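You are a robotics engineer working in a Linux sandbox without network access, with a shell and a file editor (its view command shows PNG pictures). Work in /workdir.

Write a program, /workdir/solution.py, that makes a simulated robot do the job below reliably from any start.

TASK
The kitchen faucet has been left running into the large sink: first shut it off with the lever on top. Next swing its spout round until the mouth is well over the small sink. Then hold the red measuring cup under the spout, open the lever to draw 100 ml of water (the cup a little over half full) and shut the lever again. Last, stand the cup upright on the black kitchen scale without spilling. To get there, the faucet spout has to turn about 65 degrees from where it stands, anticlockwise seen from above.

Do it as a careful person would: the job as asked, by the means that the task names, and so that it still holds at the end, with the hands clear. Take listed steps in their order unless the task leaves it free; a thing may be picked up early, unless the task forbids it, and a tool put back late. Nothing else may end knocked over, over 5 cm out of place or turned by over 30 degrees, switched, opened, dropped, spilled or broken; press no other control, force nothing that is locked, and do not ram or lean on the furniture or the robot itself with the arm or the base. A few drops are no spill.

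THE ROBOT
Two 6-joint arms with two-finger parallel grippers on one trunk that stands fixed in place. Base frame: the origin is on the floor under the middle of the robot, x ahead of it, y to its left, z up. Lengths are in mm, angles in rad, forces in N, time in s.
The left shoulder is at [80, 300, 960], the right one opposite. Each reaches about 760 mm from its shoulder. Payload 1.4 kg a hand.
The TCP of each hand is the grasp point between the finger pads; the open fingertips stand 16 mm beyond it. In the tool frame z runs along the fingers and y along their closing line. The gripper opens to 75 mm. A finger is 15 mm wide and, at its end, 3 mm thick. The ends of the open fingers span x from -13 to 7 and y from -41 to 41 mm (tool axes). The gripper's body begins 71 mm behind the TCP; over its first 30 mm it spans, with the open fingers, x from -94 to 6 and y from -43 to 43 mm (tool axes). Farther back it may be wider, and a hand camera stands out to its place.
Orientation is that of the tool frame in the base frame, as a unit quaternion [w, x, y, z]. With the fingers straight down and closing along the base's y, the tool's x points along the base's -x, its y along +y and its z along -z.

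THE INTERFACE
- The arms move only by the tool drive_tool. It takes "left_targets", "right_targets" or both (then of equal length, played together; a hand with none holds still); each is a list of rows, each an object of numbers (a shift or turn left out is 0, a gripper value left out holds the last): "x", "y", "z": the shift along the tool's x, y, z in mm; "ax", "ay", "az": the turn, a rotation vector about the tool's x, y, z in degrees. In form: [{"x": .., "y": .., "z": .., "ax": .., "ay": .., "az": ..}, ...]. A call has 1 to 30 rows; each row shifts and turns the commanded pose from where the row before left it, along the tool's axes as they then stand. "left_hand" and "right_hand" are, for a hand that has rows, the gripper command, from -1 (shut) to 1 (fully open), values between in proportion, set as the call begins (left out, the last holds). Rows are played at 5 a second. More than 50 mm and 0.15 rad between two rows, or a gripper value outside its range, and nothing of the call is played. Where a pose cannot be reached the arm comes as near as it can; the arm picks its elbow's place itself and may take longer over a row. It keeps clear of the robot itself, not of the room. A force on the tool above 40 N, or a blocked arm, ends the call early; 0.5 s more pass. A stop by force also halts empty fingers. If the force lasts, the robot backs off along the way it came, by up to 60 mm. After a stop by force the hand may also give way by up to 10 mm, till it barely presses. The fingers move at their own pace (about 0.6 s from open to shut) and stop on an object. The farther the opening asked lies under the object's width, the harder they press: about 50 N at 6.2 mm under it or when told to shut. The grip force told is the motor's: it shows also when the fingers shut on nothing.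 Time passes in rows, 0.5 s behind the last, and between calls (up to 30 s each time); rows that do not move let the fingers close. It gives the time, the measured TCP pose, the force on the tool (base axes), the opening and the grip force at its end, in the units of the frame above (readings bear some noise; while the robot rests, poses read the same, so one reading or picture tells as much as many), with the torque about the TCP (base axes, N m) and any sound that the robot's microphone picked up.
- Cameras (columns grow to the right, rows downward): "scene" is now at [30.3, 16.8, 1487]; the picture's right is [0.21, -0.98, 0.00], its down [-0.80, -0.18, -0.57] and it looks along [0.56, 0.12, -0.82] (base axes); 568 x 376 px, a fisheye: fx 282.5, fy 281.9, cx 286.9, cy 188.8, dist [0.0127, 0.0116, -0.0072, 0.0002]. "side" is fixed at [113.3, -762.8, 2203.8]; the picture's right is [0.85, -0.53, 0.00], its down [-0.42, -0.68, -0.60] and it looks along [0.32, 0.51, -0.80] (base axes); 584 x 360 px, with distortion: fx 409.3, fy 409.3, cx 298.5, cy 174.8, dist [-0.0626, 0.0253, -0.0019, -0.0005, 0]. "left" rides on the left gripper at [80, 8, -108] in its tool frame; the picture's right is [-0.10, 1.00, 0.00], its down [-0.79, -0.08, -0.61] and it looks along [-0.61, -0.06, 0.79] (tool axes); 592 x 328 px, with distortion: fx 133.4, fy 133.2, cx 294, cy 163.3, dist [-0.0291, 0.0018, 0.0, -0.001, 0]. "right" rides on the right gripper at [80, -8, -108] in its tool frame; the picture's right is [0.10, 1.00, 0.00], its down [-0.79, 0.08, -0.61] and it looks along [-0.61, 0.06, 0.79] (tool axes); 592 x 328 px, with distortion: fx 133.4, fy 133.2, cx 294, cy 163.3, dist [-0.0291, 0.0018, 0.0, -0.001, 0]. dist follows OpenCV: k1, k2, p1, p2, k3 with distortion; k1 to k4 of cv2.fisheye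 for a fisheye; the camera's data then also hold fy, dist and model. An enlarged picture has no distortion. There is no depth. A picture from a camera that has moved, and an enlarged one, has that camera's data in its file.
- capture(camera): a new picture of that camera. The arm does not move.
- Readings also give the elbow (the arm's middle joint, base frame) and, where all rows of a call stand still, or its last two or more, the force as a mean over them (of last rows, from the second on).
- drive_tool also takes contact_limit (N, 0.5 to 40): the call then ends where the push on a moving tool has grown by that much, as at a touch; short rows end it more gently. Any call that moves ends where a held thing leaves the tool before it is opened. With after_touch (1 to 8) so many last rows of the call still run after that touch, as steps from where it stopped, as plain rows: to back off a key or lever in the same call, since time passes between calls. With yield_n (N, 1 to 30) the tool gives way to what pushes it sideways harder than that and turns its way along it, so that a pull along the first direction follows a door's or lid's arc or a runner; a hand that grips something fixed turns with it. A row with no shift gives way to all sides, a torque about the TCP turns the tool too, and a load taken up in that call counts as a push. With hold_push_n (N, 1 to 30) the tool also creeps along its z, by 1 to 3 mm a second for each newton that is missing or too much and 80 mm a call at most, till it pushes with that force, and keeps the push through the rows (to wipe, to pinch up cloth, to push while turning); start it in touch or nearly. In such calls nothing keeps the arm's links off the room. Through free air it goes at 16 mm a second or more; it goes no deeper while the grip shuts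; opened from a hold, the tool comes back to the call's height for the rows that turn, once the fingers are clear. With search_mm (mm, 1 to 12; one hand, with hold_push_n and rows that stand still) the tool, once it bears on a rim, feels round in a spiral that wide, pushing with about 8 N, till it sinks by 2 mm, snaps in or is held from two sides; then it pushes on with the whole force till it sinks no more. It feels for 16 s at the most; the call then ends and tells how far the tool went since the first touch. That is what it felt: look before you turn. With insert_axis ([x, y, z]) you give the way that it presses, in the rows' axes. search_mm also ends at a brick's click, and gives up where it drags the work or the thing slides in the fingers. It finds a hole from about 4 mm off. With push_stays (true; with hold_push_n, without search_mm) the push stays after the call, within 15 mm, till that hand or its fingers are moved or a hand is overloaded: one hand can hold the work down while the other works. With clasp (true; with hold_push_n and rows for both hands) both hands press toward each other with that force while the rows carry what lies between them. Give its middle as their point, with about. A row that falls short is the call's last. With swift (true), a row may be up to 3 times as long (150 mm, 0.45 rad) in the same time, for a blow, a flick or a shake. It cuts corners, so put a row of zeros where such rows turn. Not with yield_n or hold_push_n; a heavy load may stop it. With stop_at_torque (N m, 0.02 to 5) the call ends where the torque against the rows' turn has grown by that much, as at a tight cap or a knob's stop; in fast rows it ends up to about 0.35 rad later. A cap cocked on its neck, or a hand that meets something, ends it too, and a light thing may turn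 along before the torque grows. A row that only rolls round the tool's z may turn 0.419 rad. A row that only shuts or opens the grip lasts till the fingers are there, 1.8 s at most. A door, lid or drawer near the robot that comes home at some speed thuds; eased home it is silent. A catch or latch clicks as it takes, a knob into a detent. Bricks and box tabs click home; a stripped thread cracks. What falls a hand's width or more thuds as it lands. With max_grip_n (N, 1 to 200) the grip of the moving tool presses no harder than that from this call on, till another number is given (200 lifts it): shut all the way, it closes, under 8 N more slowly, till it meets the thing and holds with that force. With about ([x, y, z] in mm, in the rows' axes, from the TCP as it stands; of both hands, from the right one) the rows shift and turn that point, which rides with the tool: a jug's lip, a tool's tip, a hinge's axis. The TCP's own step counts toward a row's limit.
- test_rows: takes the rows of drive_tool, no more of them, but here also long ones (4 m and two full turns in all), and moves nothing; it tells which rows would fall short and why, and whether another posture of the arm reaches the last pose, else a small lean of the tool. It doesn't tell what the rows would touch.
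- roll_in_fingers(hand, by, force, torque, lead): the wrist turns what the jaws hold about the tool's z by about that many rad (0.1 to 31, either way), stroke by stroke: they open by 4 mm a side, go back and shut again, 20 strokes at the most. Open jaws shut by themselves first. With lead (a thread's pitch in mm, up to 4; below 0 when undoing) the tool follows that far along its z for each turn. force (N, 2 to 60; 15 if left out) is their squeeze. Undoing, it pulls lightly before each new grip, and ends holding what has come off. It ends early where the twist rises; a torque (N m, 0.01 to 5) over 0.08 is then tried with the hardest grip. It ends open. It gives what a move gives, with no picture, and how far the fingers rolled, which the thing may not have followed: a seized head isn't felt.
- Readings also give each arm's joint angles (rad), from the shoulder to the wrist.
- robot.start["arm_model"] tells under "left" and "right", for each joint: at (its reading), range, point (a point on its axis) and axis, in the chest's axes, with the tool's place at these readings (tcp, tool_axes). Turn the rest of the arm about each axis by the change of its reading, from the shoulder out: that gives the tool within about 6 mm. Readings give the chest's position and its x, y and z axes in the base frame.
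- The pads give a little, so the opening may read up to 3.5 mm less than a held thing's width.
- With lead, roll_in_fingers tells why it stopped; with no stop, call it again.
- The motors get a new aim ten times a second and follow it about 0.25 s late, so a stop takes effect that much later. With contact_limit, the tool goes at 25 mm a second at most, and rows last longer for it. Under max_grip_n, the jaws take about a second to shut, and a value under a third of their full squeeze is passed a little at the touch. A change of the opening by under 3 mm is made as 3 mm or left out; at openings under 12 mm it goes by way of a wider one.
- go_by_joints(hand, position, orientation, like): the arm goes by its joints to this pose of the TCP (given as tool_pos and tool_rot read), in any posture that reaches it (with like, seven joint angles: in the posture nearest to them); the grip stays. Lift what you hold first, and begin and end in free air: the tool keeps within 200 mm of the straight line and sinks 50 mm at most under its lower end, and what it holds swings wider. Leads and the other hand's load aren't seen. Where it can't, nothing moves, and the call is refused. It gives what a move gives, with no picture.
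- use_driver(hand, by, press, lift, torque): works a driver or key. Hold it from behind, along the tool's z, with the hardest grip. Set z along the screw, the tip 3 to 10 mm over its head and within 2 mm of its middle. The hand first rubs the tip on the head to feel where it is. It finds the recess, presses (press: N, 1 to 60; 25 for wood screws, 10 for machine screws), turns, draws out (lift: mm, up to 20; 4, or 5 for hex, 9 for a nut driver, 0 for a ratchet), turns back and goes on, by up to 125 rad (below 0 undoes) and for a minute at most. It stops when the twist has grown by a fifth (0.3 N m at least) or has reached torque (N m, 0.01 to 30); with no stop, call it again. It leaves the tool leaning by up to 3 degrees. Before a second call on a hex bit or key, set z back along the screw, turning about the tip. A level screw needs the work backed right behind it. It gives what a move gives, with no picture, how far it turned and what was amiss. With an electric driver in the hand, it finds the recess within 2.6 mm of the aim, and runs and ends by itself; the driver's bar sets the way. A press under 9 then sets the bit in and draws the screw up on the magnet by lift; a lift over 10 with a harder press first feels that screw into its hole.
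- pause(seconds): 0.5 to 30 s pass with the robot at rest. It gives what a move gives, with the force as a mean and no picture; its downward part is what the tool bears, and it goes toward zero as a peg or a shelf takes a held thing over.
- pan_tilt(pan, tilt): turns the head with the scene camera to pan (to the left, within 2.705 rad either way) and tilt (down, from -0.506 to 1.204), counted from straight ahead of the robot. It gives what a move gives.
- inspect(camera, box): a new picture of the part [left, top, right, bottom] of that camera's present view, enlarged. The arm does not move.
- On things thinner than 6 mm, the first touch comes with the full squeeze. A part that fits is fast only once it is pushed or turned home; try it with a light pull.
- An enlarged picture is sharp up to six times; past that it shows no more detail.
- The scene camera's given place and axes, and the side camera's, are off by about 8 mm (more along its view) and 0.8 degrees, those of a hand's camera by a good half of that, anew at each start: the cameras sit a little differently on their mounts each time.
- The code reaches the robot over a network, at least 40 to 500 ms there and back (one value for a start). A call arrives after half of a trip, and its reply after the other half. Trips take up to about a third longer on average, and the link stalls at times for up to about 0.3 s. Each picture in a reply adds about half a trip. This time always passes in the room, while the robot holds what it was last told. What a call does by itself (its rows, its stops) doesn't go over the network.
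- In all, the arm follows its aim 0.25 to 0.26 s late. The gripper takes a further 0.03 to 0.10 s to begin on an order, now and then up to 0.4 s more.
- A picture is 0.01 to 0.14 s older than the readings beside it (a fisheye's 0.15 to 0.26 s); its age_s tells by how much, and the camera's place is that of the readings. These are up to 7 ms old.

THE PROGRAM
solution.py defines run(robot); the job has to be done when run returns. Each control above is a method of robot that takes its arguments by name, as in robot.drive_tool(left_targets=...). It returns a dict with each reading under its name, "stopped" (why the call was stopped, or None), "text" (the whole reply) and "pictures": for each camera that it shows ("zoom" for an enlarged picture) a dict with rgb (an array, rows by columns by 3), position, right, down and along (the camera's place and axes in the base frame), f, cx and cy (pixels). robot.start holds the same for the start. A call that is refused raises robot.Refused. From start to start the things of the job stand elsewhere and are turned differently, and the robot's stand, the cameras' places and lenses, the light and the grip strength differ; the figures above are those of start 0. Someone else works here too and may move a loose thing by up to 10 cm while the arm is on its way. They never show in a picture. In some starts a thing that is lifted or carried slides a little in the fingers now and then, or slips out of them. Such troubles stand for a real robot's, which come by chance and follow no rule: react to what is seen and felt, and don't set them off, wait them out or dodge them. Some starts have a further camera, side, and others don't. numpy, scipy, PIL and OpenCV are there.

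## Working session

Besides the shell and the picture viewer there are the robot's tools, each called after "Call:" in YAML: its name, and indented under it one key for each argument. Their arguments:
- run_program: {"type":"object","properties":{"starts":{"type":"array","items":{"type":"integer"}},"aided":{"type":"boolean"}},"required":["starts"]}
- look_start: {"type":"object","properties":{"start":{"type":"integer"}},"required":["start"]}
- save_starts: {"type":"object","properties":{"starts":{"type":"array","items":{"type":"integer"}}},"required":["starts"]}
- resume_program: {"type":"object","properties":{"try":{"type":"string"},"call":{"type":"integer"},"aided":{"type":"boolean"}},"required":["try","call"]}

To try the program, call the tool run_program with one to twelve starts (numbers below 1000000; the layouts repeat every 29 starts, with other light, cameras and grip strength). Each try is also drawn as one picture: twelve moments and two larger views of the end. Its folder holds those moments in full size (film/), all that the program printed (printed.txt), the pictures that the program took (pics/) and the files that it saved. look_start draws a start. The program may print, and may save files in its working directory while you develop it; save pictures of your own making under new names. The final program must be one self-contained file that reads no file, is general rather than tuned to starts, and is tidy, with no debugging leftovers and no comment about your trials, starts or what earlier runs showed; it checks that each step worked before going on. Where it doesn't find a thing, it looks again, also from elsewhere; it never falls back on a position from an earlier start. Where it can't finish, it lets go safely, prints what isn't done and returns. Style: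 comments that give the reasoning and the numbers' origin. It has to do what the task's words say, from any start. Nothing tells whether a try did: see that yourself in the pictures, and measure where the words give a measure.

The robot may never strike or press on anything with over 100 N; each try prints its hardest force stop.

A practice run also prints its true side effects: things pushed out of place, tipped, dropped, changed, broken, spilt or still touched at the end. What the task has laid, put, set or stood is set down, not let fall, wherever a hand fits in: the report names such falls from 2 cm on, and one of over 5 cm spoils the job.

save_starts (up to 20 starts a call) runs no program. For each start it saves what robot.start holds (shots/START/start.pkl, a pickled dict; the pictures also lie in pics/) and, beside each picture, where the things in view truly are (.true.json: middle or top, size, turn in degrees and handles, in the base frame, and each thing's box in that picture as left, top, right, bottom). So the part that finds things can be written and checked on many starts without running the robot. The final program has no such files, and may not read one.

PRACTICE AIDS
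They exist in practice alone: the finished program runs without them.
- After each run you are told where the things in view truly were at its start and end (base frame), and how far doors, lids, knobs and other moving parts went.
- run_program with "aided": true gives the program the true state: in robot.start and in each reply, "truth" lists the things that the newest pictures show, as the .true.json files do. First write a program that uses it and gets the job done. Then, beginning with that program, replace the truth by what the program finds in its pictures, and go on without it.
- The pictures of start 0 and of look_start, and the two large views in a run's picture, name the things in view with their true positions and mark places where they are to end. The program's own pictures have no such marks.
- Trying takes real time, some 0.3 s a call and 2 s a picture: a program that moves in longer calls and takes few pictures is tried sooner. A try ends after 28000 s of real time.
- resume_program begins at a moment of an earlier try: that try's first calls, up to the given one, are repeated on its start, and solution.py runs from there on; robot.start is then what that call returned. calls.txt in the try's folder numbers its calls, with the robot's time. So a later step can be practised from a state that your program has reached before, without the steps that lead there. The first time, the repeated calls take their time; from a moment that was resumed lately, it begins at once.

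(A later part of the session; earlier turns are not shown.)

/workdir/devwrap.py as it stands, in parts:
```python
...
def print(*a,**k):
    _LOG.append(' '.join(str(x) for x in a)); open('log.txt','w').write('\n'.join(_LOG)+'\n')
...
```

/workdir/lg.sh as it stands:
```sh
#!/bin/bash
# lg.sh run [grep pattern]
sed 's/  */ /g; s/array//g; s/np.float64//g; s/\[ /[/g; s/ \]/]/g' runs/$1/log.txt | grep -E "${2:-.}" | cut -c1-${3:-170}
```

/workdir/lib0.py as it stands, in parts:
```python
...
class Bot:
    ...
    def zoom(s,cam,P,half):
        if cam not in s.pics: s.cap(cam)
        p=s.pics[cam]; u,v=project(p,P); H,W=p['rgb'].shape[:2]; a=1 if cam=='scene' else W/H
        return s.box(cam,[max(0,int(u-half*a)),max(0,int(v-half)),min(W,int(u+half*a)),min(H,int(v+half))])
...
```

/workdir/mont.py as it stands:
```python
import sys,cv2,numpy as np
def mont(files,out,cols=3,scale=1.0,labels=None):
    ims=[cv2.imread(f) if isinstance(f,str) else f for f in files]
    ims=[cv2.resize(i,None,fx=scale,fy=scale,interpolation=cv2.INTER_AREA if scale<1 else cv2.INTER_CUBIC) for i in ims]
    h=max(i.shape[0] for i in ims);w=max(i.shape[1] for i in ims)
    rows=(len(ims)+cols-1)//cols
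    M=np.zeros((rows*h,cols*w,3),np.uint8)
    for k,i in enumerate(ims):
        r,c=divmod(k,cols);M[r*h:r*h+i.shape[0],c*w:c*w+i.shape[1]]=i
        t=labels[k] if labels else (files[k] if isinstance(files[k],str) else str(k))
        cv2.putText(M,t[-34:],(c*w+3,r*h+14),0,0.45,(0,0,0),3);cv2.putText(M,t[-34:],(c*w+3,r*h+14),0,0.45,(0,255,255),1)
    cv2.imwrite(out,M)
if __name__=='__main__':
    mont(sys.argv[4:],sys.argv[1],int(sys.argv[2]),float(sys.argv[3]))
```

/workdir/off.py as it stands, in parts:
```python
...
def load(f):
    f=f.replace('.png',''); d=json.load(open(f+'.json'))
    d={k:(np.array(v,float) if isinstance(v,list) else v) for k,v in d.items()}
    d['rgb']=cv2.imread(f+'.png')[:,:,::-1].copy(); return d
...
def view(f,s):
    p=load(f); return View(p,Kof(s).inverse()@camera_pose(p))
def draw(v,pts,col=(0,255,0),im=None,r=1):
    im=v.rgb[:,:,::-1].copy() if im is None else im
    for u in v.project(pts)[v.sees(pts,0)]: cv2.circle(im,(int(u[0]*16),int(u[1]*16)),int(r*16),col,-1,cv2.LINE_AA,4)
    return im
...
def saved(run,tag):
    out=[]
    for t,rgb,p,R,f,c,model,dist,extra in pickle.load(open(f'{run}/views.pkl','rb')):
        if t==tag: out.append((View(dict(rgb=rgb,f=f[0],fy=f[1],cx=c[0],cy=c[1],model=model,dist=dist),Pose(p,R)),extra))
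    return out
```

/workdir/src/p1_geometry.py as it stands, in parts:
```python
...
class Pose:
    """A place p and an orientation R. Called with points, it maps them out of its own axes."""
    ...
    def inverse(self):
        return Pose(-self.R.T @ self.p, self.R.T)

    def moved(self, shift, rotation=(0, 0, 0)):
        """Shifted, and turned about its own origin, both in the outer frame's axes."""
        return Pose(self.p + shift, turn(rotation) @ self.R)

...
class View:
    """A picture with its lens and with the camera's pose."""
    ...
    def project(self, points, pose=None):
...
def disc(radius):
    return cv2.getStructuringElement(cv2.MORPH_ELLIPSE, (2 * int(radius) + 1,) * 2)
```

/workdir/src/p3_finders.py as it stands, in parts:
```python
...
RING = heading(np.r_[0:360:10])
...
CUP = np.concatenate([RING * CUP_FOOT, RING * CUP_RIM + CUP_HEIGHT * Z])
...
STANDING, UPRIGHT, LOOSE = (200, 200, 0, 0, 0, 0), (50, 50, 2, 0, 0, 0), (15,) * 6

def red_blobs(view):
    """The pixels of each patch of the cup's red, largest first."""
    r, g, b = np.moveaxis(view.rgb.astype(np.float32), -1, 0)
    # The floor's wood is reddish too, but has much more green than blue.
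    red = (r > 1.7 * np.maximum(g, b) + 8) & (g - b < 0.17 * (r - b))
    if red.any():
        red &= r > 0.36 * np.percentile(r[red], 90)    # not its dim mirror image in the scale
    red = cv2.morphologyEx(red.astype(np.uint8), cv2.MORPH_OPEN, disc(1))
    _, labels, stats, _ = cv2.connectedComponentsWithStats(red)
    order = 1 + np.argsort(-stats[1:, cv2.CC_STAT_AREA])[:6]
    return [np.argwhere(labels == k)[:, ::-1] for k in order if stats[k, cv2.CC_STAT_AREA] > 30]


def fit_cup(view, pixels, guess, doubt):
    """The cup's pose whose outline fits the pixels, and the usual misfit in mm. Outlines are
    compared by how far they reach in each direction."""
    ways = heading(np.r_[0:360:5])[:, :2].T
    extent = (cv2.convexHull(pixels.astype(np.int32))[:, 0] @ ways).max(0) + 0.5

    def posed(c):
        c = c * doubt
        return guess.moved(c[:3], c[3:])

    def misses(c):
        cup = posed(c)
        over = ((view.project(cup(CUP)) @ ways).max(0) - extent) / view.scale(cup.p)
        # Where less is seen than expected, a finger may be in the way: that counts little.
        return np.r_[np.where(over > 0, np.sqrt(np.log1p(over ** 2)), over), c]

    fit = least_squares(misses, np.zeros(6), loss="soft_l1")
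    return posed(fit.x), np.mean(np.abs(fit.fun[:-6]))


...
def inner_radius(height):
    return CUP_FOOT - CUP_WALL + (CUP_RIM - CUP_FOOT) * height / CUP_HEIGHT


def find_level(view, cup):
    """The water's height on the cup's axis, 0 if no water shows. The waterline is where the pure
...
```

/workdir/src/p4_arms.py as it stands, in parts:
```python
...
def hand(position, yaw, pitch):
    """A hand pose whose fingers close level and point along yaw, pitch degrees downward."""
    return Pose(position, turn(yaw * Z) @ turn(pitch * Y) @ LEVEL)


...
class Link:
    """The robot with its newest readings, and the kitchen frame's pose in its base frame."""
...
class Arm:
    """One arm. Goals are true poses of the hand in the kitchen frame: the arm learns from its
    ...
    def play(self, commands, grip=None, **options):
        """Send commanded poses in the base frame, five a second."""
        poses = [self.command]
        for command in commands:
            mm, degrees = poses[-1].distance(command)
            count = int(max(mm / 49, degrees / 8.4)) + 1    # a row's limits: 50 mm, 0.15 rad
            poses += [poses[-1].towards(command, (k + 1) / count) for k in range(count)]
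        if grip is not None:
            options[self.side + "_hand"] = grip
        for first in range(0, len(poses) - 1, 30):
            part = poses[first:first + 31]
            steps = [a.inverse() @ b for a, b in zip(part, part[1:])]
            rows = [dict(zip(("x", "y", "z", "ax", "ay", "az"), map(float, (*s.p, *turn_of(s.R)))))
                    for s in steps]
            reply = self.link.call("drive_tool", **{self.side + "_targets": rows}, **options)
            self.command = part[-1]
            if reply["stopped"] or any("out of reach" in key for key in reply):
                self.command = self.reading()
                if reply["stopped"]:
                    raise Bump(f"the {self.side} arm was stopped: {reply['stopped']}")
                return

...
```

```bash
cd /workdir && ./lg.sh 015_start0 "" 150| grep -v "^ *File\|^ *~\|^ *r=f" | tail -42 | head -34; echo;  ./lg.sh 015_start24 "" 150| grep -v "^ *File\|^ *~\|^ *r=f" | tail -24|head -17
```

```text
 95.7 move right [-158.8 -157.8 3.3] err [-1.1 0.2 0.1] lag [0.15, -0.8, -1.05, -0.03, 0.03, -0.04] room 22 [-9.3, -5.5, 0.1]
 95.7 held foot [-1.2 -0.6 -55.8] axis [-1.5 0.4] w 61.8 fit 0.78 centre [-158.7 -157.3 -13.5] true (([-158., -160., -16.]), 13)
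 97.2 move right [-157.5 -156.9 3.5] err [-1.1 0.1 -0.9] lag [0.08, -0.88, -1.16, -0.28, -0.17, 0.09] room 20 [-10.4, -7.4, 1.1]
 97.2 settle right [-157.5 -156.9 3.5] err [-1.1 0.1 -0.9]
 97.2 sight right [-156.8 -157.9 0.7] [33. 14.6 -0.2] shift [0.7 -0.3 -5.8] hits 107 0.94 F [-10.4, -7.4, 1.1]
 97.2 leads 0.0 5.5
 98.9 move left [-220. 115. 285.] err [0.1 0.6 -1.] lag [-0.02, -0.14, 0.56, -0.39, -0.32, -0.09] room 34 [1.4, -0.1, 3.6]
 98.9 sight left [-210.7 113.4 282.4] [-30.8 7.5 -2.1] shift [10.4 1.6 -7.7] hits 347 0.85 F [1.4, -0.1, 3.6]
 98.9 sight left [-212.5 112.8 280.8] [-30.7 7.2 -1.9] shift [8.5 1. -9.3] hits 184 0.80 F [1.4, -0.1, 3.6]
 98.9 lever seen 0.25 true 0.0
102.6 move left [-170. 0. 290.] err [-0. -3.4 -5.2] lag [-0.24, 0.74, 0.13, -0.62, 0.6, -0.17] room 50 [2.6, -0.5, 1.1]
102.6 sight left [-175. -2.7 284.7] [-0.7 1.5 0.9] shift [3.6 1.7 -9.4] hits 205 0.96 F [2.6, -0.5, 1.1]
105.7 move left [-119.7 0. 192.4] err [-0.7 1.3 7.6] lag [0.11, -0.48, 0.42, -0.48, -0.1, -0.05] room 42 [-4.7, 0.5, 1.5]
107.4 settle left [-119.7 0. 192.4] err [-0.4 -0.2 -0.4]
107.4 sight left [-117.8 -1.9 192.8] [0.1 -11.7 -0.3] shift [5.9 0. -8.5] hits 201 0.93 F [-0.2, 0.3, 2.4]
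109.7 move left [-74.7 0. 192.4] err [-0.8 -0.5 1.1] lag [0.25, -0.86, -0.41, 0.09, -0.61, 0.14] room 45 [-13.4, 0.2, -1.3]
109.7 settle left [-74.7 0. 192.4] err [-0.8 -0.5 1.1]
109.7 sight left [-75.6 -2.8 192.9] [0.3 -12. -0.2] shift [5.9 -2.3 -9.1] hits 166 0.95 F [-13.4, 0.2, -1.3]
112.3 settle left [-74.7 0. 192.4] err [0. -0.8 1.]
112.3 sight left [-74.4 0.7 193.2] [-0.1 -12. 0.] shift [6.1 -0.8 -9.2] hits 165 0.95 F [-10.0, 0.5, -0.9]
114.5 grip left -1 16.2
114.5 sight left [-74.3 0.5 191.8] [-0.1 -11.7 0.] shift [6.1 -0.4 -9.2] hits 165 0.93 F [-5.1, 1.5, -0.4]
114.5 lever by hand 0.2 true -0.0 F [-5.1, 1.5, -0.4] lead 0.0 5.5
115.9 sight left [-73.3 0.5 193.5] [-0.1 -10.5 0.] shift [5.8 -1.3 -9.1] hits 170 0.94 F [-14.3, 1.4, 0.2]
115.9 lever by hand 1.4 true 1.2 F [-14.3, 1.4, 0.2] lead 0.0 5.5
117.3 sight left [-72.1 0.5 195.2] [-0.1 -9.3 0.] shift [5.5 -0.9 -8.8] hits 170 0.94 F [-20.0, 0.9, -1.2]
117.3 lever by hand 2.6 true 2.4 F [-20.0, 0.9, -1.2] lead 1.1 5.5
117.3 lever by hand 2.6 true 2.4 F [-20.0, 0.9, -1.2] lead -0.1 5.5
119.0 sight left [-74.6 0.6 191.3] [-0.1 -17. -0.3] shift [7.8 -1.1 -9.4] hits 129 0.93 F [24.2, -1.4, 6.5]
119.0 lever by hand -0.1 true -0.0 F [24.2, -1.4, 6.5] lead -0.1 5.5
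120.5 !! stopped in row 1 (left hand): the force on the tool passed its limit at 54 N (the readings are from after the stop); the commanded pose is no
Traceback (most recent call last):

154.5 sight right [-434.6 -98.3 119.2] [96.6 29.6 -1.6] shift [-1.2 -6.5 2.3] hits 117 0.96 F [-6.1, 0.1, -3.8]
158.6 level 33.5 0.46 cup [-436.7 -104.1 69.2] axis [-1.4 -0.2 57.3] true (([-435., -104., 107.]), 2)
the cup holds 59 ml 13
162.8 move right [-290. -191.5 128.9] err [-2.3 0.7 -4.4] lag [0.01, -0.14, -0.91, -1.1, -0.24, 0.18] room 56 [-3.0, -3.0, -2.5]
162.8 held foot [-0.6 -0.1 -52.9] axis [-5. 0.1] w 60.5 fit 0.68 centre [-297.2 -192.2 110.8] true (([-302., -187., 108.]), 3)
162.8 sight right [-295.1 -184.4 121.1] [19.2 32.9 1.8] shift [-4. -0.1 -1.1] hits 305 0.97 F [-3.0, -3.0, -2.5]
168.2 move right [-156.1 -153.6 1.7] err [0.2 0.1 -0.5] lag [-0.27, -0.13, -0.71, -0.57, 0.08, -0.21] room 42 [-6.0, -1.8, 0.8]
168.2 held foot [0.3 -0.1 -52.6] axis [-6.1 -0.] w 60.5 fit 0.80 centre [-156.7 -153.9 -13.1] true (([-157., -155., -15.]), 16)
170.0 move right [-155.6 -153.3 1.8] err [0.4 -0.3 0.4] lag [-0.23, -0.2, -0.53, -1.3, 0.11, 0.09] room 42 [-2.9, -0.8, -0.5]
170.0 settle right [-155.6 -153.3 1.8] err [0.4 -0.3 0.4]
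170.0 sight right [-154.8 -153.8 2.1] [15.9 14.5 -0.3] shift [-3.6 -0.5 -1.1] hits 123 0.96 F [-2.9, -0.8, -0.5]
173.9 lever by hand -0.5 true -0.0 F [11.4, -6.1, 4.3] lead -0.1 3.5
181.1 move right [-288.4 -190.1 127.4] err [-1.3 -1.1 -3.9] lag [0.21, 0.49, -1.49, -0.26, -0.27, 0.11] room 57 [0.8, -0.7, -3.6]
181.1 held foot [-0.1 -0.1 -51.] axis [-7.2 0.1] w 60.5 fit 0.73 centre [-295.8 -192.8 111.8] true (([-298., -192., 111.]), 1)
185.3 move right [-438.6 -94.1 115.6] err [5. -1.3 -1.3] lag [0.26, -0.08, -1.07, 0.27, 1.05, -0.05] room 30 [-3.6, -1.4, -4.3]
185.3 held foot [-0.8 0.5 -52.] axis [-5.2 0.1] w 60.5 fit 0.79 centre [-432.9 -101.4 101.8] true (([-432., -108., 107.]), 3)
Traceback (most recent call last):
```

```bash
cd /workdir && for s in 0 15 24; do ./lg.sh 015_start$s "by hand|lever seen|level|gap" 100 | head -22 | sed 's/lever by hand/LH/'; echo; done; ls runs/015_start24/pics/*.png | tail -3; python3 mont.py v/a.png 2 1 $(ls runs/015_start24/pics/*.png | tail -2) $(ls runs/015_start15/pics/*.png | tail -1)
```

```text
 17.6 lever seen 20.0 true 20.0
 31.4 LH 20.0 true 20.0 F [-5.4, 1.0, -0.2] lead 0.0 0.0
 34.0 LH 4.6 true 4.5 F [15.0, -1.2, 1.7] lead 0.0 0.0
 35.4 LH 0.3 true -0.0 F [20.1, -1.9, 3.3] lead 0.0 4.0
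 36.8 LH 0.2 true -0.0 F [32.7, -2.3, 6.6] lead 0.0 5.5
 45.5 lever seen 0.25 true 0.0
 98.9 lever seen 0.25 true 0.0
114.5 LH 0.2 true -0.0 F [-5.1, 1.5, -0.4] lead 0.0 5.5
115.9 LH 1.4 true 1.2 F [-14.3, 1.4, 0.2] lead 0.0 5.5
117.3 LH 2.6 true 2.4 F [-20.0, 0.9, -1.2] lead 1.1 5.5
117.3 LH 2.6 true 2.4 F [-20.0, 0.9, -1.2] lead -0.1 5.5
119.0 LH -0.1 true -0.0 F [24.2, -1.4, 6.5] lead -0.1 5.5

 14.7 lever seen 20.25 true 20.0
 26.8 LH 20.2 true 20.0 F [-8.0, 0.6, 0.0] lead 0.0 0.0
 29.5 LH 4.2 true 3.7 F [10.4, 0.2, 0.3] lead 0.0 0.0
 31.0 LH 0.6 true -0.0 F [23.8, 0.9, 4.9] lead 0.0 4.0
 32.4 LH 0.5 true -0.0 F [34.0, 2.3, 3.8] lead 0.0 5.5
 41.1 lever seen -0.25 true 0.0
 98.0 lever seen -0.25 true 0.0
111.5 LH -0.2 true 0.0 F [-6.0, 0.4, 0.7] lead 0.0 5.5
112.9 LH 1.2 true 1.5 F [-11.4, 0.4, -2.4] lead 0.0 5.5
114.4 LH 3.0 true 3.3 F [-15.1, -0.6, -2.4] lead 1.3 5.5
114.4 LH 3.0 true 3.3 F [-15.1, -0.6, -2.4] lead -0.5 5.5
116.0 LH -0.5 true -0.0 F [14.9, 2.4, 5.1] lead -0.5 5.5
120.5 LH -0.5 true -0.0 F [22.5, 2.4, 5.4] lead -0.5 5.5
135.4 level 30.0 0.49 cup [-490. -441.9 81.9] axis [3.8 -0.6 57.2] true (([-488., -442., 123.]), 2)
153.5 LH -0.7 true -0.0 F [23.2, 1.9, 5.9] lead -0.5 5.5
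164.0 level 45.0 0.50 cup [-487.5 -443.7 81.5] axis [2.7 -3.9 57.1] true (([-489., -446., 125.]), 4)
179.7 LH -0.6 true -0.0 F [22.2, 2.2, 3.2] lead -0.5 5.5
190.7 level 51.75 0.32 cup [-485.8 -441.2 85.1] axis [2.6 -6.6 56.9] true (([-485., -448., 123.]), 1
190.7 LH -0.7 true -0.0 F [19.3, 1.6, 4.6] lead -0.5 5.5
193.5 LH -0.7 true -0.0 F [15.5, 1.6, 2.9] lead -0.5 5.5
202.3 lever seen 0.0 true 0.0
230.2 set down gap [6.3 0.2 1.1]

 19.4 lever seen 20.5 true 20.0
 32.4 LH 20.5 true 20.1 F [-1.9, 0.3, 1.5] lead 0.0 0.0
 35.4 LH 1.5 true 0.7 F [12.6, -6.4, 0.6] lead 0.0 0.0
 37.0 LH 0.8 true -0.0 F [13.3, -5.4, 2.5] lead 0.0 2.0
 38.6 LH 0.8 true -0.0 F [10.1, -3.7, 3.9] lead 0.0 3.5
 48.0 lever seen 0.75 true -0.0
118.2 lever seen 0.0 true -0.0
133.1 LH 0.0 true 0.3 F [-7.6, 4.3, 0.4] lead 0.0 3.5
135.6 LH 1.7 true 2.0 F [-9.5, 4.3, -1.8] lead 0.0 3.5
137.3 LH 2.6 true 2.8 F [-7.2, 3.3, -1.4] lead 0.8 3.5
137.3 LH 2.6 true 2.8 F [-7.2, 3.3, -1.4] lead -0.1 3.5
139.2 LH -0.4 true -0.0 F [6.0, -2.5, 4.1] lead -0.1 3.5
143.9 LH -0.5 true -0.0 F [9.9, -3.6, 3.2] lead -0.1 3.5
158.6 level 33.5 0.46 cup [-436.7 -104.1 69.2] axis [-1.4 -0.2 57.3] true (([-435., -104., 107.]), 2
173.9 LH -0.5 true -0.0 F [11.4, -6.1, 4.3] lead -0.1 3.5

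runs/015_start24/pics/194_zoom.png
runs/015_start24/pics/195_right.png
runs/015_start24/pics/196_zoom.png
```

View /workdir/v/a.png

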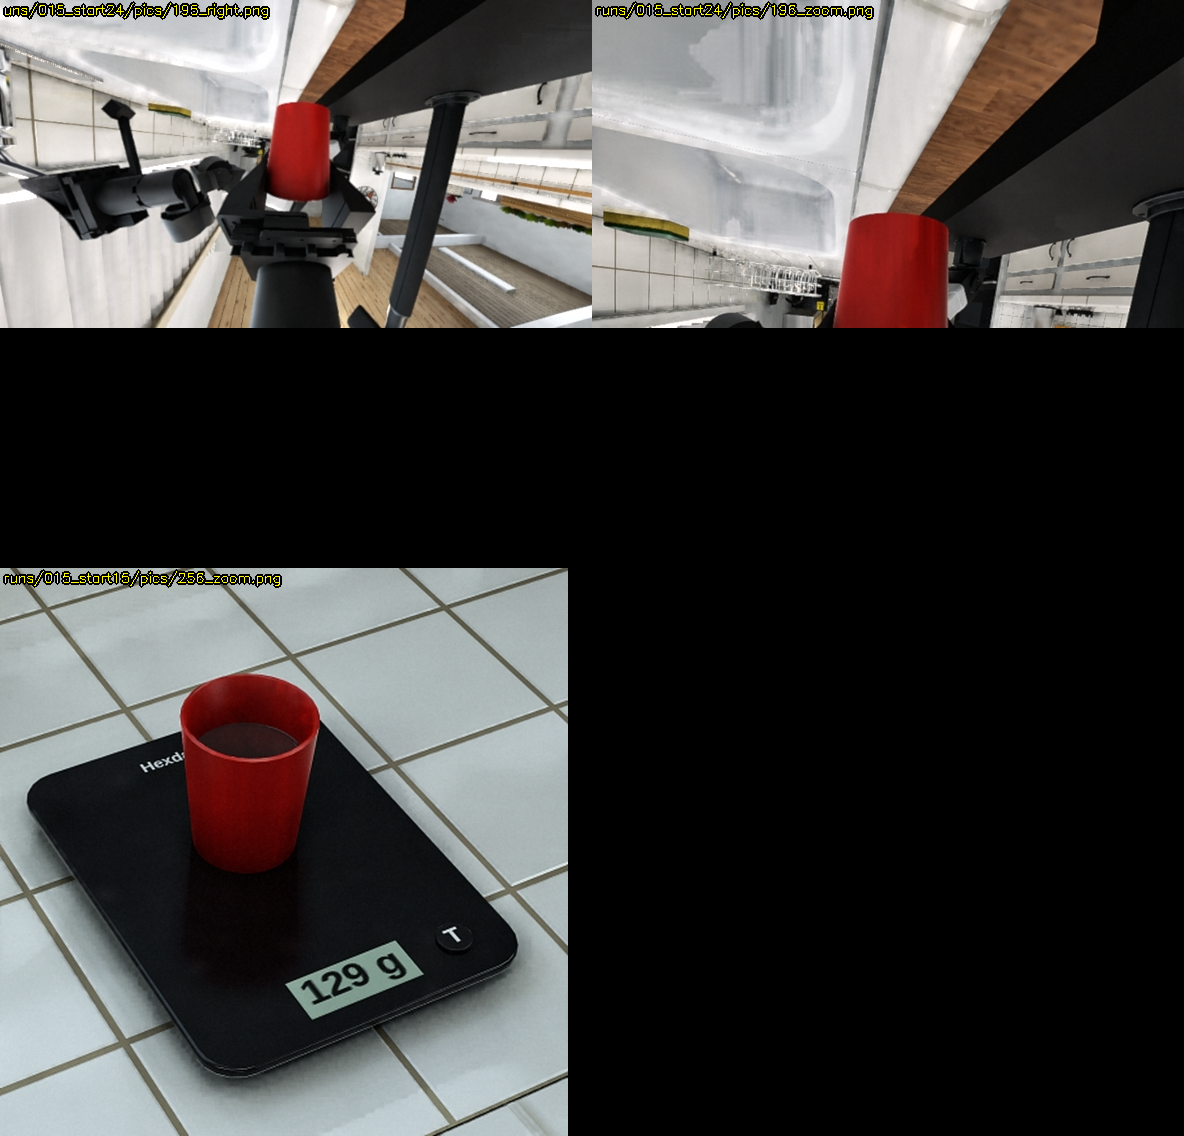

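```bash
cd /workdir && for s in 013_start3 015_start15 015_start24; do cat runs/$s/printed.txt runs/$s/log.txt 2>/dev/null| grep level | sed 's/  */ /g; s/array//g'|cut -c1-130; done; cat > t9.py <<'E'
from off import *
ims=[]
for run in ['013_start3','015_start15','015_start24']:
    for v,(p,R) in saved('runs/'+run,'level'):
        c0=Pose(p,R); px=np.concatenate(red_blobs(v))
        out=[]
        for d in (0.3,3,10):
            c,m=fit_cup(v,px,Pose(p) if d>1 else c0,(20,20,20,d,d,0)); l=find_level(v,c)
            out.append('%s %s %.2f L%.1f'%(c.p,c.R[:2,2]*57.3,m,l))
        print(run,*out,sep=' | ')
        im=draw(v,c(CUP),r=1.5); im=draw(v,c(RING*inner_radius(l)+l*Z),(255,255,0),im,1.5)
        ims.append(cv2.resize(im,(340,340)))
while len(ims)%4: ims.append(ims[0]*0)
cv2.imwrite('v/a.png',np.vstack([np.hstack(ims[i:i+4]) for i in range(0,len(ims),4)]))
E
python3 t9.py
```

```text
150.2 level None cup [-473.5 -347.8 57. ] axis [ 4.7 1.3 57.1] true (([-470., -347., 97.]), 3)
168.1 level None cup [-471.5 -349.3 54.6] axis [ 5.9 2.5 56.9] true (([-469., -347., 97.]), 3)
188.2 level None cup [-472.7 -349.9 56.2] axis [ 5.2 3.2 57. ] true (([-469., -347., 97.]), 4)
135.4 level 30.0 0.49 cup [-490. -441.9 81.9] axis [ 3.8 -0.6 57.2] true (([-488., -442., 123.]), 2)
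164.0 level 45.0 0.50 cup [-487.5 -443.7 81.5] axis [ 2.7 -3.9 57.1] true (([-489., -446., 125.]), 4)
190.7 level 51.75 0.32 cup [-485.8 -441.2 85.1] axis [ 2.6 -6.6 56.9] true (([-485., -448., 123.]), 11)
158.6 level 33.5 0.46 cup [-436.7 -104.1 69.2] axis [-1.4 -0.2 57.3] true (([-435., -104., 107.]), 2)
013_start3 | [-472.9 -347.9   55.9] [4.7 1.4] 0.31 L32.2 | [-473.2 -347.8   56.5] [4.5 1.4] 0.31 L32.2 | [-471.6 -348.3   52.7] [6.1 1.3] 0.32 L32.2
013_start3 | [-470.8 -349.4   53.2] [6.  2.5] 0.33 L54.5 | [-471.1 -349.3   54. ] [5.6 2.5] 0.34 L54.5 | [-470.1 -349.7   51.5] [6.7 2.5] 0.34 L54.2
013_start3 | [-472.  -350.    54.8] [5.2 3.2] 0.34 L73.2 | [-472.3 -350.    55.4] [4.9 3.2] 0.34 L73.2 | [-471.7 -350.2   54. ] [5.5 3.2] 0.34 L72.8
015_start15 | [-490.  -441.8   81.9] [ 3.9 -0.7] 0.41 L30.0 | [-489.2 -441.9   80. ] [ 4.6 -1. ] 0.39 L30.2 | [-488.7 -442.1   78.7] [ 5.2 -1. ] 0.39 L30.2
015_start15 | [-487.5 -443.7   81.6] [ 2.7 -4. ] 0.42 L45.0 | [-487.6 -443.5   81.8] [ 2.6 -4.1] 0.40 L45.0 | [-485.6 -444.1   76.8] [ 4.6 -4.6] 0.41 L44.5
015_start15 | [-485.6 -441.2   84.7] [ 2.6 -6.7] 0.75 L51.8 | [-483.1 -441.    80.4] [  1.4 -10.2] 0.51 L52.0 | [-481.5 -441.3   76.4] [  3.  -10.8] 0.50 L51.5
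015_start24 | [-436.6 -104.2   69. ] [-1.3 -0.2] 0.62 L33.5 | [-432.1 -105.6   58.4] [ 1.9 -0.8] 0.56 L34.0 | [-430.8 -106.    55.5] [ 2.9 -0.9] 0.56 L34.0
```

View /workdir/v/a.png

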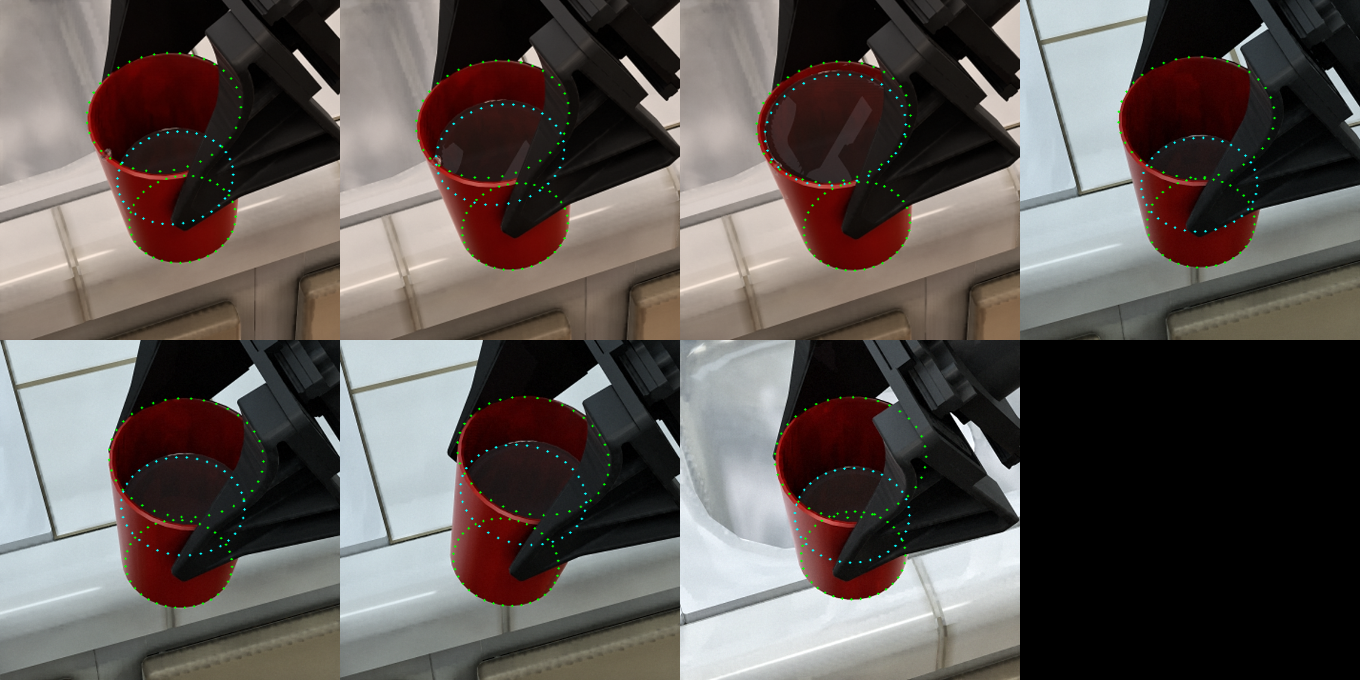

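```bash
cd /workdir && ./lg.sh 015_start15 "held|grip right" 150 | sed 's/centre.*true//'; ./lg.sh 015_start15 "" 150 | tail -19 | grep -v "held"
```

```text
 81.8 grip right -1 62.5
 85.2 held foot [-1.5 -0.2 -57.9] axis [-0.8 0.2] w 62.5 fit 0.72  (([-460., -553., 131.]), 0)
 89.2 held foot [-0.3 0. -57.7] axis [-2.8 -0.9] w 61.4 fit 0.74  (([-261., -250., 110.]), 0)
 94.5 held foot [0.8 0.2 -58.7] axis [-0.9 -1.4] w 61.4 fit 0.80  (([-160., -154., -14.]), 15)
127.6 held foot [-0.4 0.4 -57.7] axis [-2.6 -1.8] w 61.4 fit 0.78  (([-269., -240., 107.]), 2)
131.8 held foot [-1.9 1.2 -58.6] axis [0.6 -2.9] w 61.4 fit 0.67  (([-488., -442., 123.]), 2)
139.9 held foot [-0.6 0.6 -57.8] axis [-1.9 -2.5] w 61.4 fit 0.78  (([-269., -251., 109.]), 6)
145.1 held foot [2.4 1. -59.9] axis [1.2 -3.] w 61.4 fit 0.68  (([-165., -150., -19.]), 15)
159.8 held foot [-1. 1. -57.6] axis [-1.6 -3.2] w 61.8 fit 0.72  (([-273., -244., 123.]), 3)
164.0 held foot [-1.1 1. -57.8] axis [-0.2 -3.8] w 61.4 fit 0.76  (([-489., -446., 125.]), 4)
169.6 held foot [-0.6 0.7 -57.3] axis [-1.5 -3.6] w 61.4 fit 0.74  (([-270., -252., 107.]), 8)
174.8 held foot [0.3 0.7 -57.9] axis [-0. -3.5] w 61.4 fit 0.70  (([-167., -149., -20.]), 17)
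186.3 held foot [-1. 0.9 -57.3] axis [-0.1 -4.] w 61.4 fit 0.77  (([-267., -243., 107.]), 4)
190.7 held foot [0.9 0.1 -55.7] axis [-3.1 -3.6] w 60.7 fit 0.77  (([-485., -447., 123.]), 11)
207.8 held foot [1.4 -0.2 -55.] axis [-4.7 -3.] w 60.7 fit 0.69  (([-271., -250., 109.]), 8)
215.7 held foot [0.7 0.1 -55.3] axis [-4.1 -3.4] w 60.7 fit 0.62  (([-346., -696., 131.]), 7)
219.1 held foot [0.8 0. -54.9] axis [-4.5 -3.2] w 60.7 fit 0.61  (([-227., -714., 102.]), 6)
221.2 held foot [-0.1 -0. -55.] axis [-3.5 -3.] w 60.7 fit 0.61  (([-226., -714., 70.]), 6)
227.3 grip right 1 74.7
210.8 scale seen (([-247., -714., 0.]), 0) 0.64 true [-245. -714. 9.]
210.8 yaw -7 straight -8 clutter 79 [-6.9 -595.6 0.]
215.7 move right [-334.7 -697.8 149.9] err [2.1 0.2 0.5] lag [-0.11, 1.02, 0.08, -0.85, -0.03, -0.21] room 58 [2.6, 0.9, 0.4]
215.7 sight right [-339.7 -692.1 146.1] [-9.6 33.7 -6.9] shift [-3.4 0.5 -14.9] hits 535 0.95 F [2.6, 0.9, 0.4]
215.7 scale seen (([-243., -714., 0.]), 0) 0.63 true [-245. -714. 9.]
219.1 move right [-221.3 -711.2 118.1] err [-1.6 0.4 -0.6] lag [-0.11, -0.26, -1.26, -1.45, -0.13, 0.35] room 73 [-8.4, 2.6, -5.1]
221.2 move right [-221.2 -711.4 84.8] err [-0. 0.3 1.3] lag [-0.14, -0.24, -0.05, -1.86, -0.06, 0.09] room 67 [3.9, 0.0, 1.4]
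221.2 settle right [-221.2 -711.4 84.8] err [-0. 0.3 1.3]
221.2 sight right [-220.4 -710.7 85.3] [-9.1 30.7 -3.6] shift [-2.6 0.9 -15.7] hits 358 0.93 F [3.9, 0.0, 1.4]
224.7 move right [-221.2 -711.6 66.8] err [3.6 -0.5 6.6] lag [-0.14, -0.73, 0.66, 0.22, 0.07, -0.18] room 63 [1.2, 0.0, 4.0]
224.7 sight right [-216.5 -711.7 74.] [-8.3 27.9 -2.8] shift [-1.5 1.3 -15.1] hits 285 0.92 F [1.2, 0.0, 4.0]
227.3 grip right 1 74.7
230.2 move right [-339.1 -699.9 154.] err [0.7 -0.4 0.1] lag [-0.06, 0.35, -0.41, 0.0, 0.09, 0.35] room 51 [0.8, 0.2, -1.6]
230.2 set down gap [6.3 0.2 1.1]
232.2 move right [-459.5 -819.1 270.] err [0.5 -0.3 1.7] lag [-0.24, 0.39, -0.2, 0.09, 0.35, -0.25] room 47 [1.7, 1.2, -3.3]
calls 230 232.2
```

```bash
cd /workdir && grep -n "" runs/015_start15/calls.txt | sed -n '108,230p' | awk '{print $2,$4}' | tr '\n' ';' | sed 's/drive_tool/D/g; s/capture/c/g; s/inspect/i/g' | cut -c1-1300; echo; python3 - <<'E'
import glob,json
for f in sorted(glob.glob('/workdir/runs/015_start15/pics/*zoom.json')):
    d=json.load(open(f))
    if 250<d['f']<270 and abs(d['position'][2]-1490)>100: print(f[-13:-10],round(d['f']),end='; ')
print(d.keys())
E
```

```text
105.2 D;106.1 D;106.2 c;106.5 i;108.1 D;109.0 D;109.2 c;109.4 i;111.5 D;111.6 c;111.9 i;112.9 D;113.1 c;113.3 i;114.4 D;114.5 c;114.8 i;116.0 D;116.2 c;116.4 i;120.5 D;123.1 pause;127.6 D;127.8 c;128.0 i;131.8 D;131.9 c;132.2 i;132.5 c;132.7 i;134.2 pan_tilt;135.4 pause;135.6 c;135.8 i;139.9 D;140.1 c;140.3 i;140.6 c;140.8 i;145.1 D;145.3 c;145.6 i;146.7 D;147.6 D;147.8 c;148.0 i;149.2 D;149.4 c;149.6 i;153.5 D;156.2 pause;159.8 D;160.0 c;160.2 i;164.0 D;164.2 c;164.4 i;164.7 c;164.9 i;165.3 c;165.6 i;169.6 D;169.8 c;170.0 i;170.3 c;170.5 i;174.8 D;175.0 c;175.3 i;176.8 D;177.0 c;177.3 i;179.7 D;182.4 pause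;186.3 D;186.4 c;186.7 i;190.7 D;190.8 c;191.1 i;191.4 c;191.6 i;192.0 c;192.2 i;193.5 D;193.7 c;193.9 i;195.0 D;196.6 D;200.0 D;202.3 D;202.4 c;202.7 i;203.2 c;203.4 i;207.8 D;208.0 c;208.2 i;209.7 pan_tilt;210.8 pause;211.0 c;211.2 i;215.7 D;215.9 c;216.2 i;216.4 c;216.7 i;219.1 D;219.3 c;219.5 i;221.2 D;221.4 c;221.6 i;222.1 c;222.3 i;224.7 D;224.9 c;225.1 i;227.3 D;230.2 D;232.2 D;232.4 c;232.7 i;

dict_keys(['position', 'right', 'down', 'along', 'f', 'cx', 'cy', 'age_s'])
```

```bash
cd /workdir && ./lg.sh 015_start15 calib; cat > t9.py <<'E'
from off import *
fs=[f for f in sorted(glob.glob('runs/015_start15/pics/*zoom.json')) if 200<json.load(open(f))['f']<300 and json.load(open(f))['cy']<200]
print(sorted(set((round(json.load(open(f))['f']),round(json.load(open(f))['cy'])) for f in glob.glob('runs/015_start15/pics/*zoom.json'))))
print([f[-13:-10] for f in fs])
E
python3 t9.py
```

```text
 8.8 calib left True (([6.6, 2.2, -1.9]), (2.7462265357595212))
 8.8 calib right True (([-2.1, 3.6, 6.8]), (2.609557113975409))
[(246, 327), (249, 213), (249, 217), (249, 219), (249, 221), (249, 223), (398, 245), (403, 247), (539, 219), (539, 231), (610, 239), (619, 222), (907, 769), (909, 756), (912, 737), (1732, 206), (2119, 198), (2119, 206), (2119, 213)]
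[]
```

```bash
cd /workdir && cat > t9.py <<'E'
from off import *
fs=[f for f in sorted(glob.glob('runs/015_start15/pics/*zoom.json')) if round(json.load(open(f))['f'])==249]
print([f[-13:-10] for f in fs])
st=pickle.load(open('shots/15/start.pkl','rb'))
class Rb: start=st
arm=Arm(Link(Rb),'right'); arm.mount=arm.mount.moved([-2.1,3.6,6.8])
held=hand([0,0,56],0,26).inverse(); n=hand([0,0,0],0,26).R
ims=[]
for f in [fs[k] for k in (1,8,13,17)]:
    v=View(load(f[:-5]),arm.mount)
    b=red_blobs(v)[0]; c,m=fit_cup(v,b,held,LOOSE); print(f[-13:-10],n@c.p,(n@c.R[:,2]*57.3)[:2],m)
    im=v.rgb[:,:,::-1].copy(); im2=im.copy(); im2[b[:,1],b[:,0]]=(255,0,255)
    cc=v.project(c(40*Z)).astype(int); S=3
    def crop(im): return cv2.resize(im[cc[1]-105:cc[1]+115,cc[0]-78:cc[0]+78],None,fx=S,fy=S,interpolation=cv2.INTER_NEAREST)
    a=crop(cv2.addWeighted(im,.75,im2,.25,0))
    for u in (v.project(c(CUP))-(cc-[78,105])+.5)*S: cv2.circle(a,tuple(u.astype(int)),2,(0,255,0),-1)
    ims.append(a)
cv2.imwrite('v/a.png',np.hstack([ims[0],ims[2],ims[3]]))
E
python3 t9.py
```

```text
['096', '099', '103', '109', '150', '153', '163', '169', '182', '186', '193', '199', '208', '211', '230', '237', '242', '247']
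099 [ -3.5   0.1 -58.1] [3.9 0.2] 0.7217821853335133
182 [ -2.6  -0.3 -57.9] [1.6 0.2] 0.7156104739493132
211 [  0.4  -2.  -56. ] [-2.4  1.7] 0.7578146433840734
247 [  0.1  -2.1 -55.2] [-4.5  1.6] 0.6088915714641807
```

View /workdir/v/a.png

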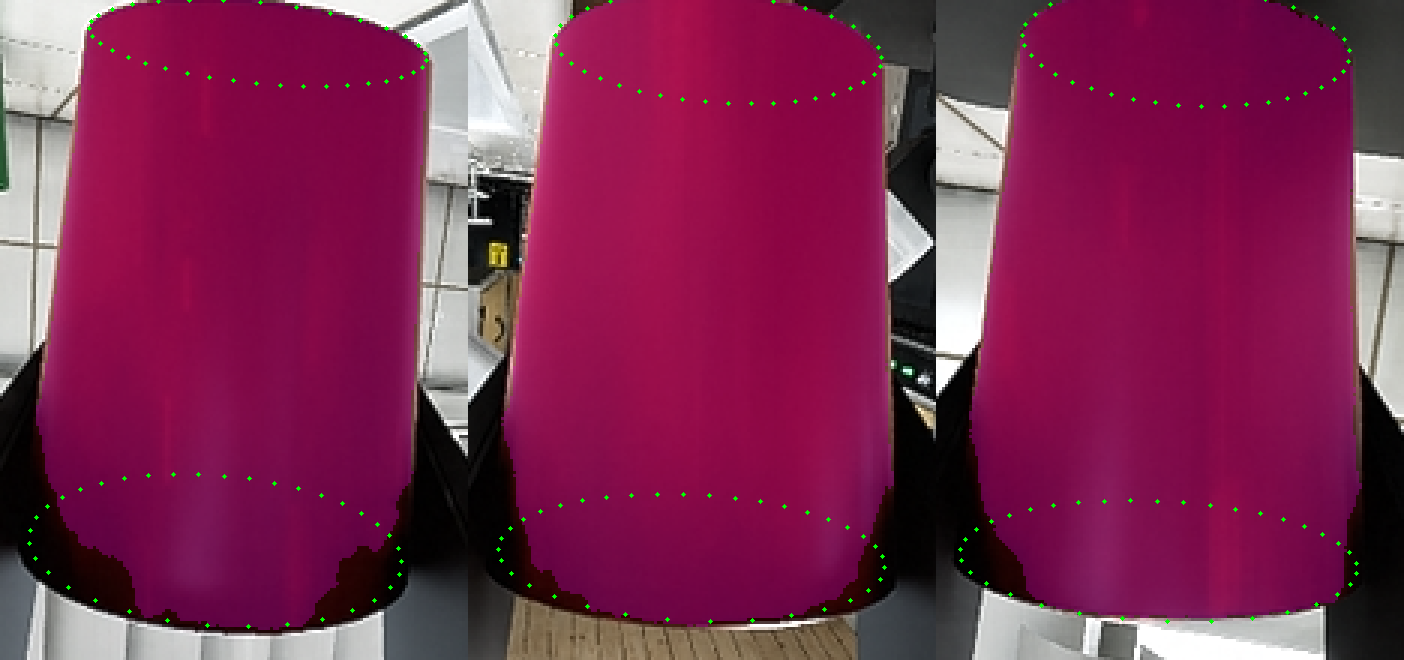

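```bash
cd /workdir && python3 - <<'E'
def sub(f,a,b):
    s=open(f).read(); assert s.count(a)==1,(f,a,s.count(a)); open(f,'w').write(s.replace(a,b))
sub('src/p3_finders.py',open('src/p3_finders.py').read().split('def red_blobs')[1].split('def fit_cup')[0],'''(view, dim=0.36):
    """The pixels of each patch of the cup's red, the reddest first. Parts under a share dim of its
    brightness are left out: its mirror image in the scale has up to 0.3."""
    r, g, b = np.moveaxis(view.rgb.astype(np.float32), -1, 0)
    # The floor's wood is reddish too, but has much more green than blue.
    red = (r > 1.7 * np.maximum(g, b) + 8) & (g - b < 0.17 * (r - b))
    if red.any():
        red &= r > dim * np.percentile(r[red], 90)
    count, labels = cv2.connectedComponents(
        cv2.morphologyEx(red.astype(np.uint8), cv2.MORPH_OPEN, disc(1)))
    order = 1 + np.argsort(-np.bincount(labels.ravel(), r.ravel() ** 2, count)[1:])[:6]
    return [blob for k in order if len(blob := np.argwhere(labels == k)[:, ::-1]) > 30]


''')
E
cat > t9.py <<'E'
from off import *
for run,s,cal in (('015_start15',15,[-2.1,3.6,6.8]),):
  fs=[f for f in sorted(glob.glob(f'runs/{run}/pics/*zoom.json')) if round(json.load(open(f))['f'])==249]
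  st=pickle.load(open(f'shots/{s}/start.pkl','rb'))
  class Rb: start=st
  arm=Arm(Link(Rb),'right'); arm.mount=arm.mount.moved(cal)
  held=hand([0,0,56],0,26).inverse(); n=hand([0,0,0],0,26).R
  vs=[View(load(f[:-5]),arm.mount) for f in fs]
  for dim,d in ((.36,LOOSE),(0,LOOSE),(0,(15,15,15,0,15,0)),(0,(1,15,.3,0,15,0))):
    cs=[fit_cup(v,red_blobs(v,dim)[0],held,d) for v in vs]
    print(dim,d); print(' pitch',np.array([(n@c.R[:,2]*57.3)[0] for c,m in cs])); print(' roll',np.array([(n@c.R[:,2]*57.3)[1] for c,m in cs]))
    print(' foot x',np.array([(n@c.p)[0] for c,m in cs])); print(' foot z',np.array([(n@c.p)[2] for c,m in cs])); print(' m',np.mean([m for c,m in cs]))
E
python3 t9.py | sed 's/  */ /g'
```

```text
0.36 (15, 15, 15, 15, 15, 15)
 pitch [ 4.6 3.9 1.8 3.5 1.6 4.6 2. 4.6 1.6 2. 0.5 1.3 0.5 -2.4 -4. -3.7 -5. -4.5]
 roll [-0.6 0.2 0. 0.2 0.1 -0.3 0.1 0.3 0.2 0.4 0.6 1.1 0.7 1.7 1.7 1.3 1.5 1.6]
 foot x [-3.1 -3.5 -2.3 -1.2 -2.4 -3.8 -2.4 0.8 -2.6 -2.4 -1.7 -0.6 -1.5 0.4 0.9 0.2 0.8 0.1]
 foot z [-58. -58.1 -58. -58.9 -58. -58.8 -58.1 -60.1 -57.9 -58.1 -57.6 -58.2 -57.6 -56. -55.4 -55.6 -55.2 -55.2]
 m 0.7164552429597737
0 (15, 15, 15, 15, 15, 15)
 pitch [ 3.5 3.4 1.1 1.4 0.7 2.5 1. 1.1 1.2 0.4 -0.4 0.1 -0.5 -4.6 -4.6 -4.7 -5.5 -4.6]
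 roll [-0.2 0.3 0.1 0.1 0.3 0.2 0.3 0. 0.4 0.7 1. 0.8 1. 1.8 2.2 2.3 2.3 2.4]
 foot x [-3.8 -4.1 -3. -3. -3.1 -4.8 -3.3 -2.8 -3.2 -3.2 -2.3 -2.1 -2.2 0.1 0.7 0.2 0.7 -0. ]
 foot z [-57.4 -57.7 -57.5 -57.6 -57.4 -57.8 -57.4 -57.6 -57.5 -57.3 -57. -57.2 -57. -55.2 -55.1 -55.2 -55. -55.2]
 m 0.456978995564358
0 (15, 15, 15, 0, 15, 0)
 pitch [ 3.6 3.2 1. 1.4 0.5 2.4 0.9 1.1 0.9 0.1 -1.2 0. -1.1 -5.6 -6.4 -6.4 -8.6 -7.8]
 roll [0. 0. 0. 0. 0. 0. 0. 0. 0. 0. 0. 0. 0. 0. 0. 0. 0. 0.]
 foot x [-3.8 -4. -3. -3. -3. -4.8 -3.3 -2.8 -3.1 -3.1 -2. -2.1 -2. 0.3 1.1 0.5 1.7 1.1]
 foot z [-57.5 -57.7 -57.5 -57.5 -57.4 -57.8 -57.4 -57.6 -57.5 -57.2 -56.9 -57.1 -56.9 -55. -54.8 -55. -54.5 -54.7]
 m 0.5103904183866391
0 (1, 15, 0.3, 0, 15, 0)
 pitch [ 1.8 1.6 -0.6 -0.2 -0.9 0.8 -0.7 -0.4 -0.5 -1.4 -2.4 -1.7 -2.5 -5.7 -5.4 -6.2 -6.9 -7. ]
 roll [0. 0. 0. 0. 0. 0. 0. 0. 0. 0. 0. 0. 0. 0. 0. 0. 0. 0.]
 foot x [-2.4 -2.7 -1.8 -1.7 -1.8 -3.5 -2.1 -1.6 -1.9 -1.9 -1. -0.9 -1. 0.4 0.6 0.4 0.7 0.6]
 foot z [-57.5 -57.7 -57.4 -57.5 -57.4 -57.8 -57.3 -57.5 -57.5 -57.2 -56.9 -57. -56.9 -55. -54.9 -55. -54.7 -54.8]
 m 0.5602517917714048
```

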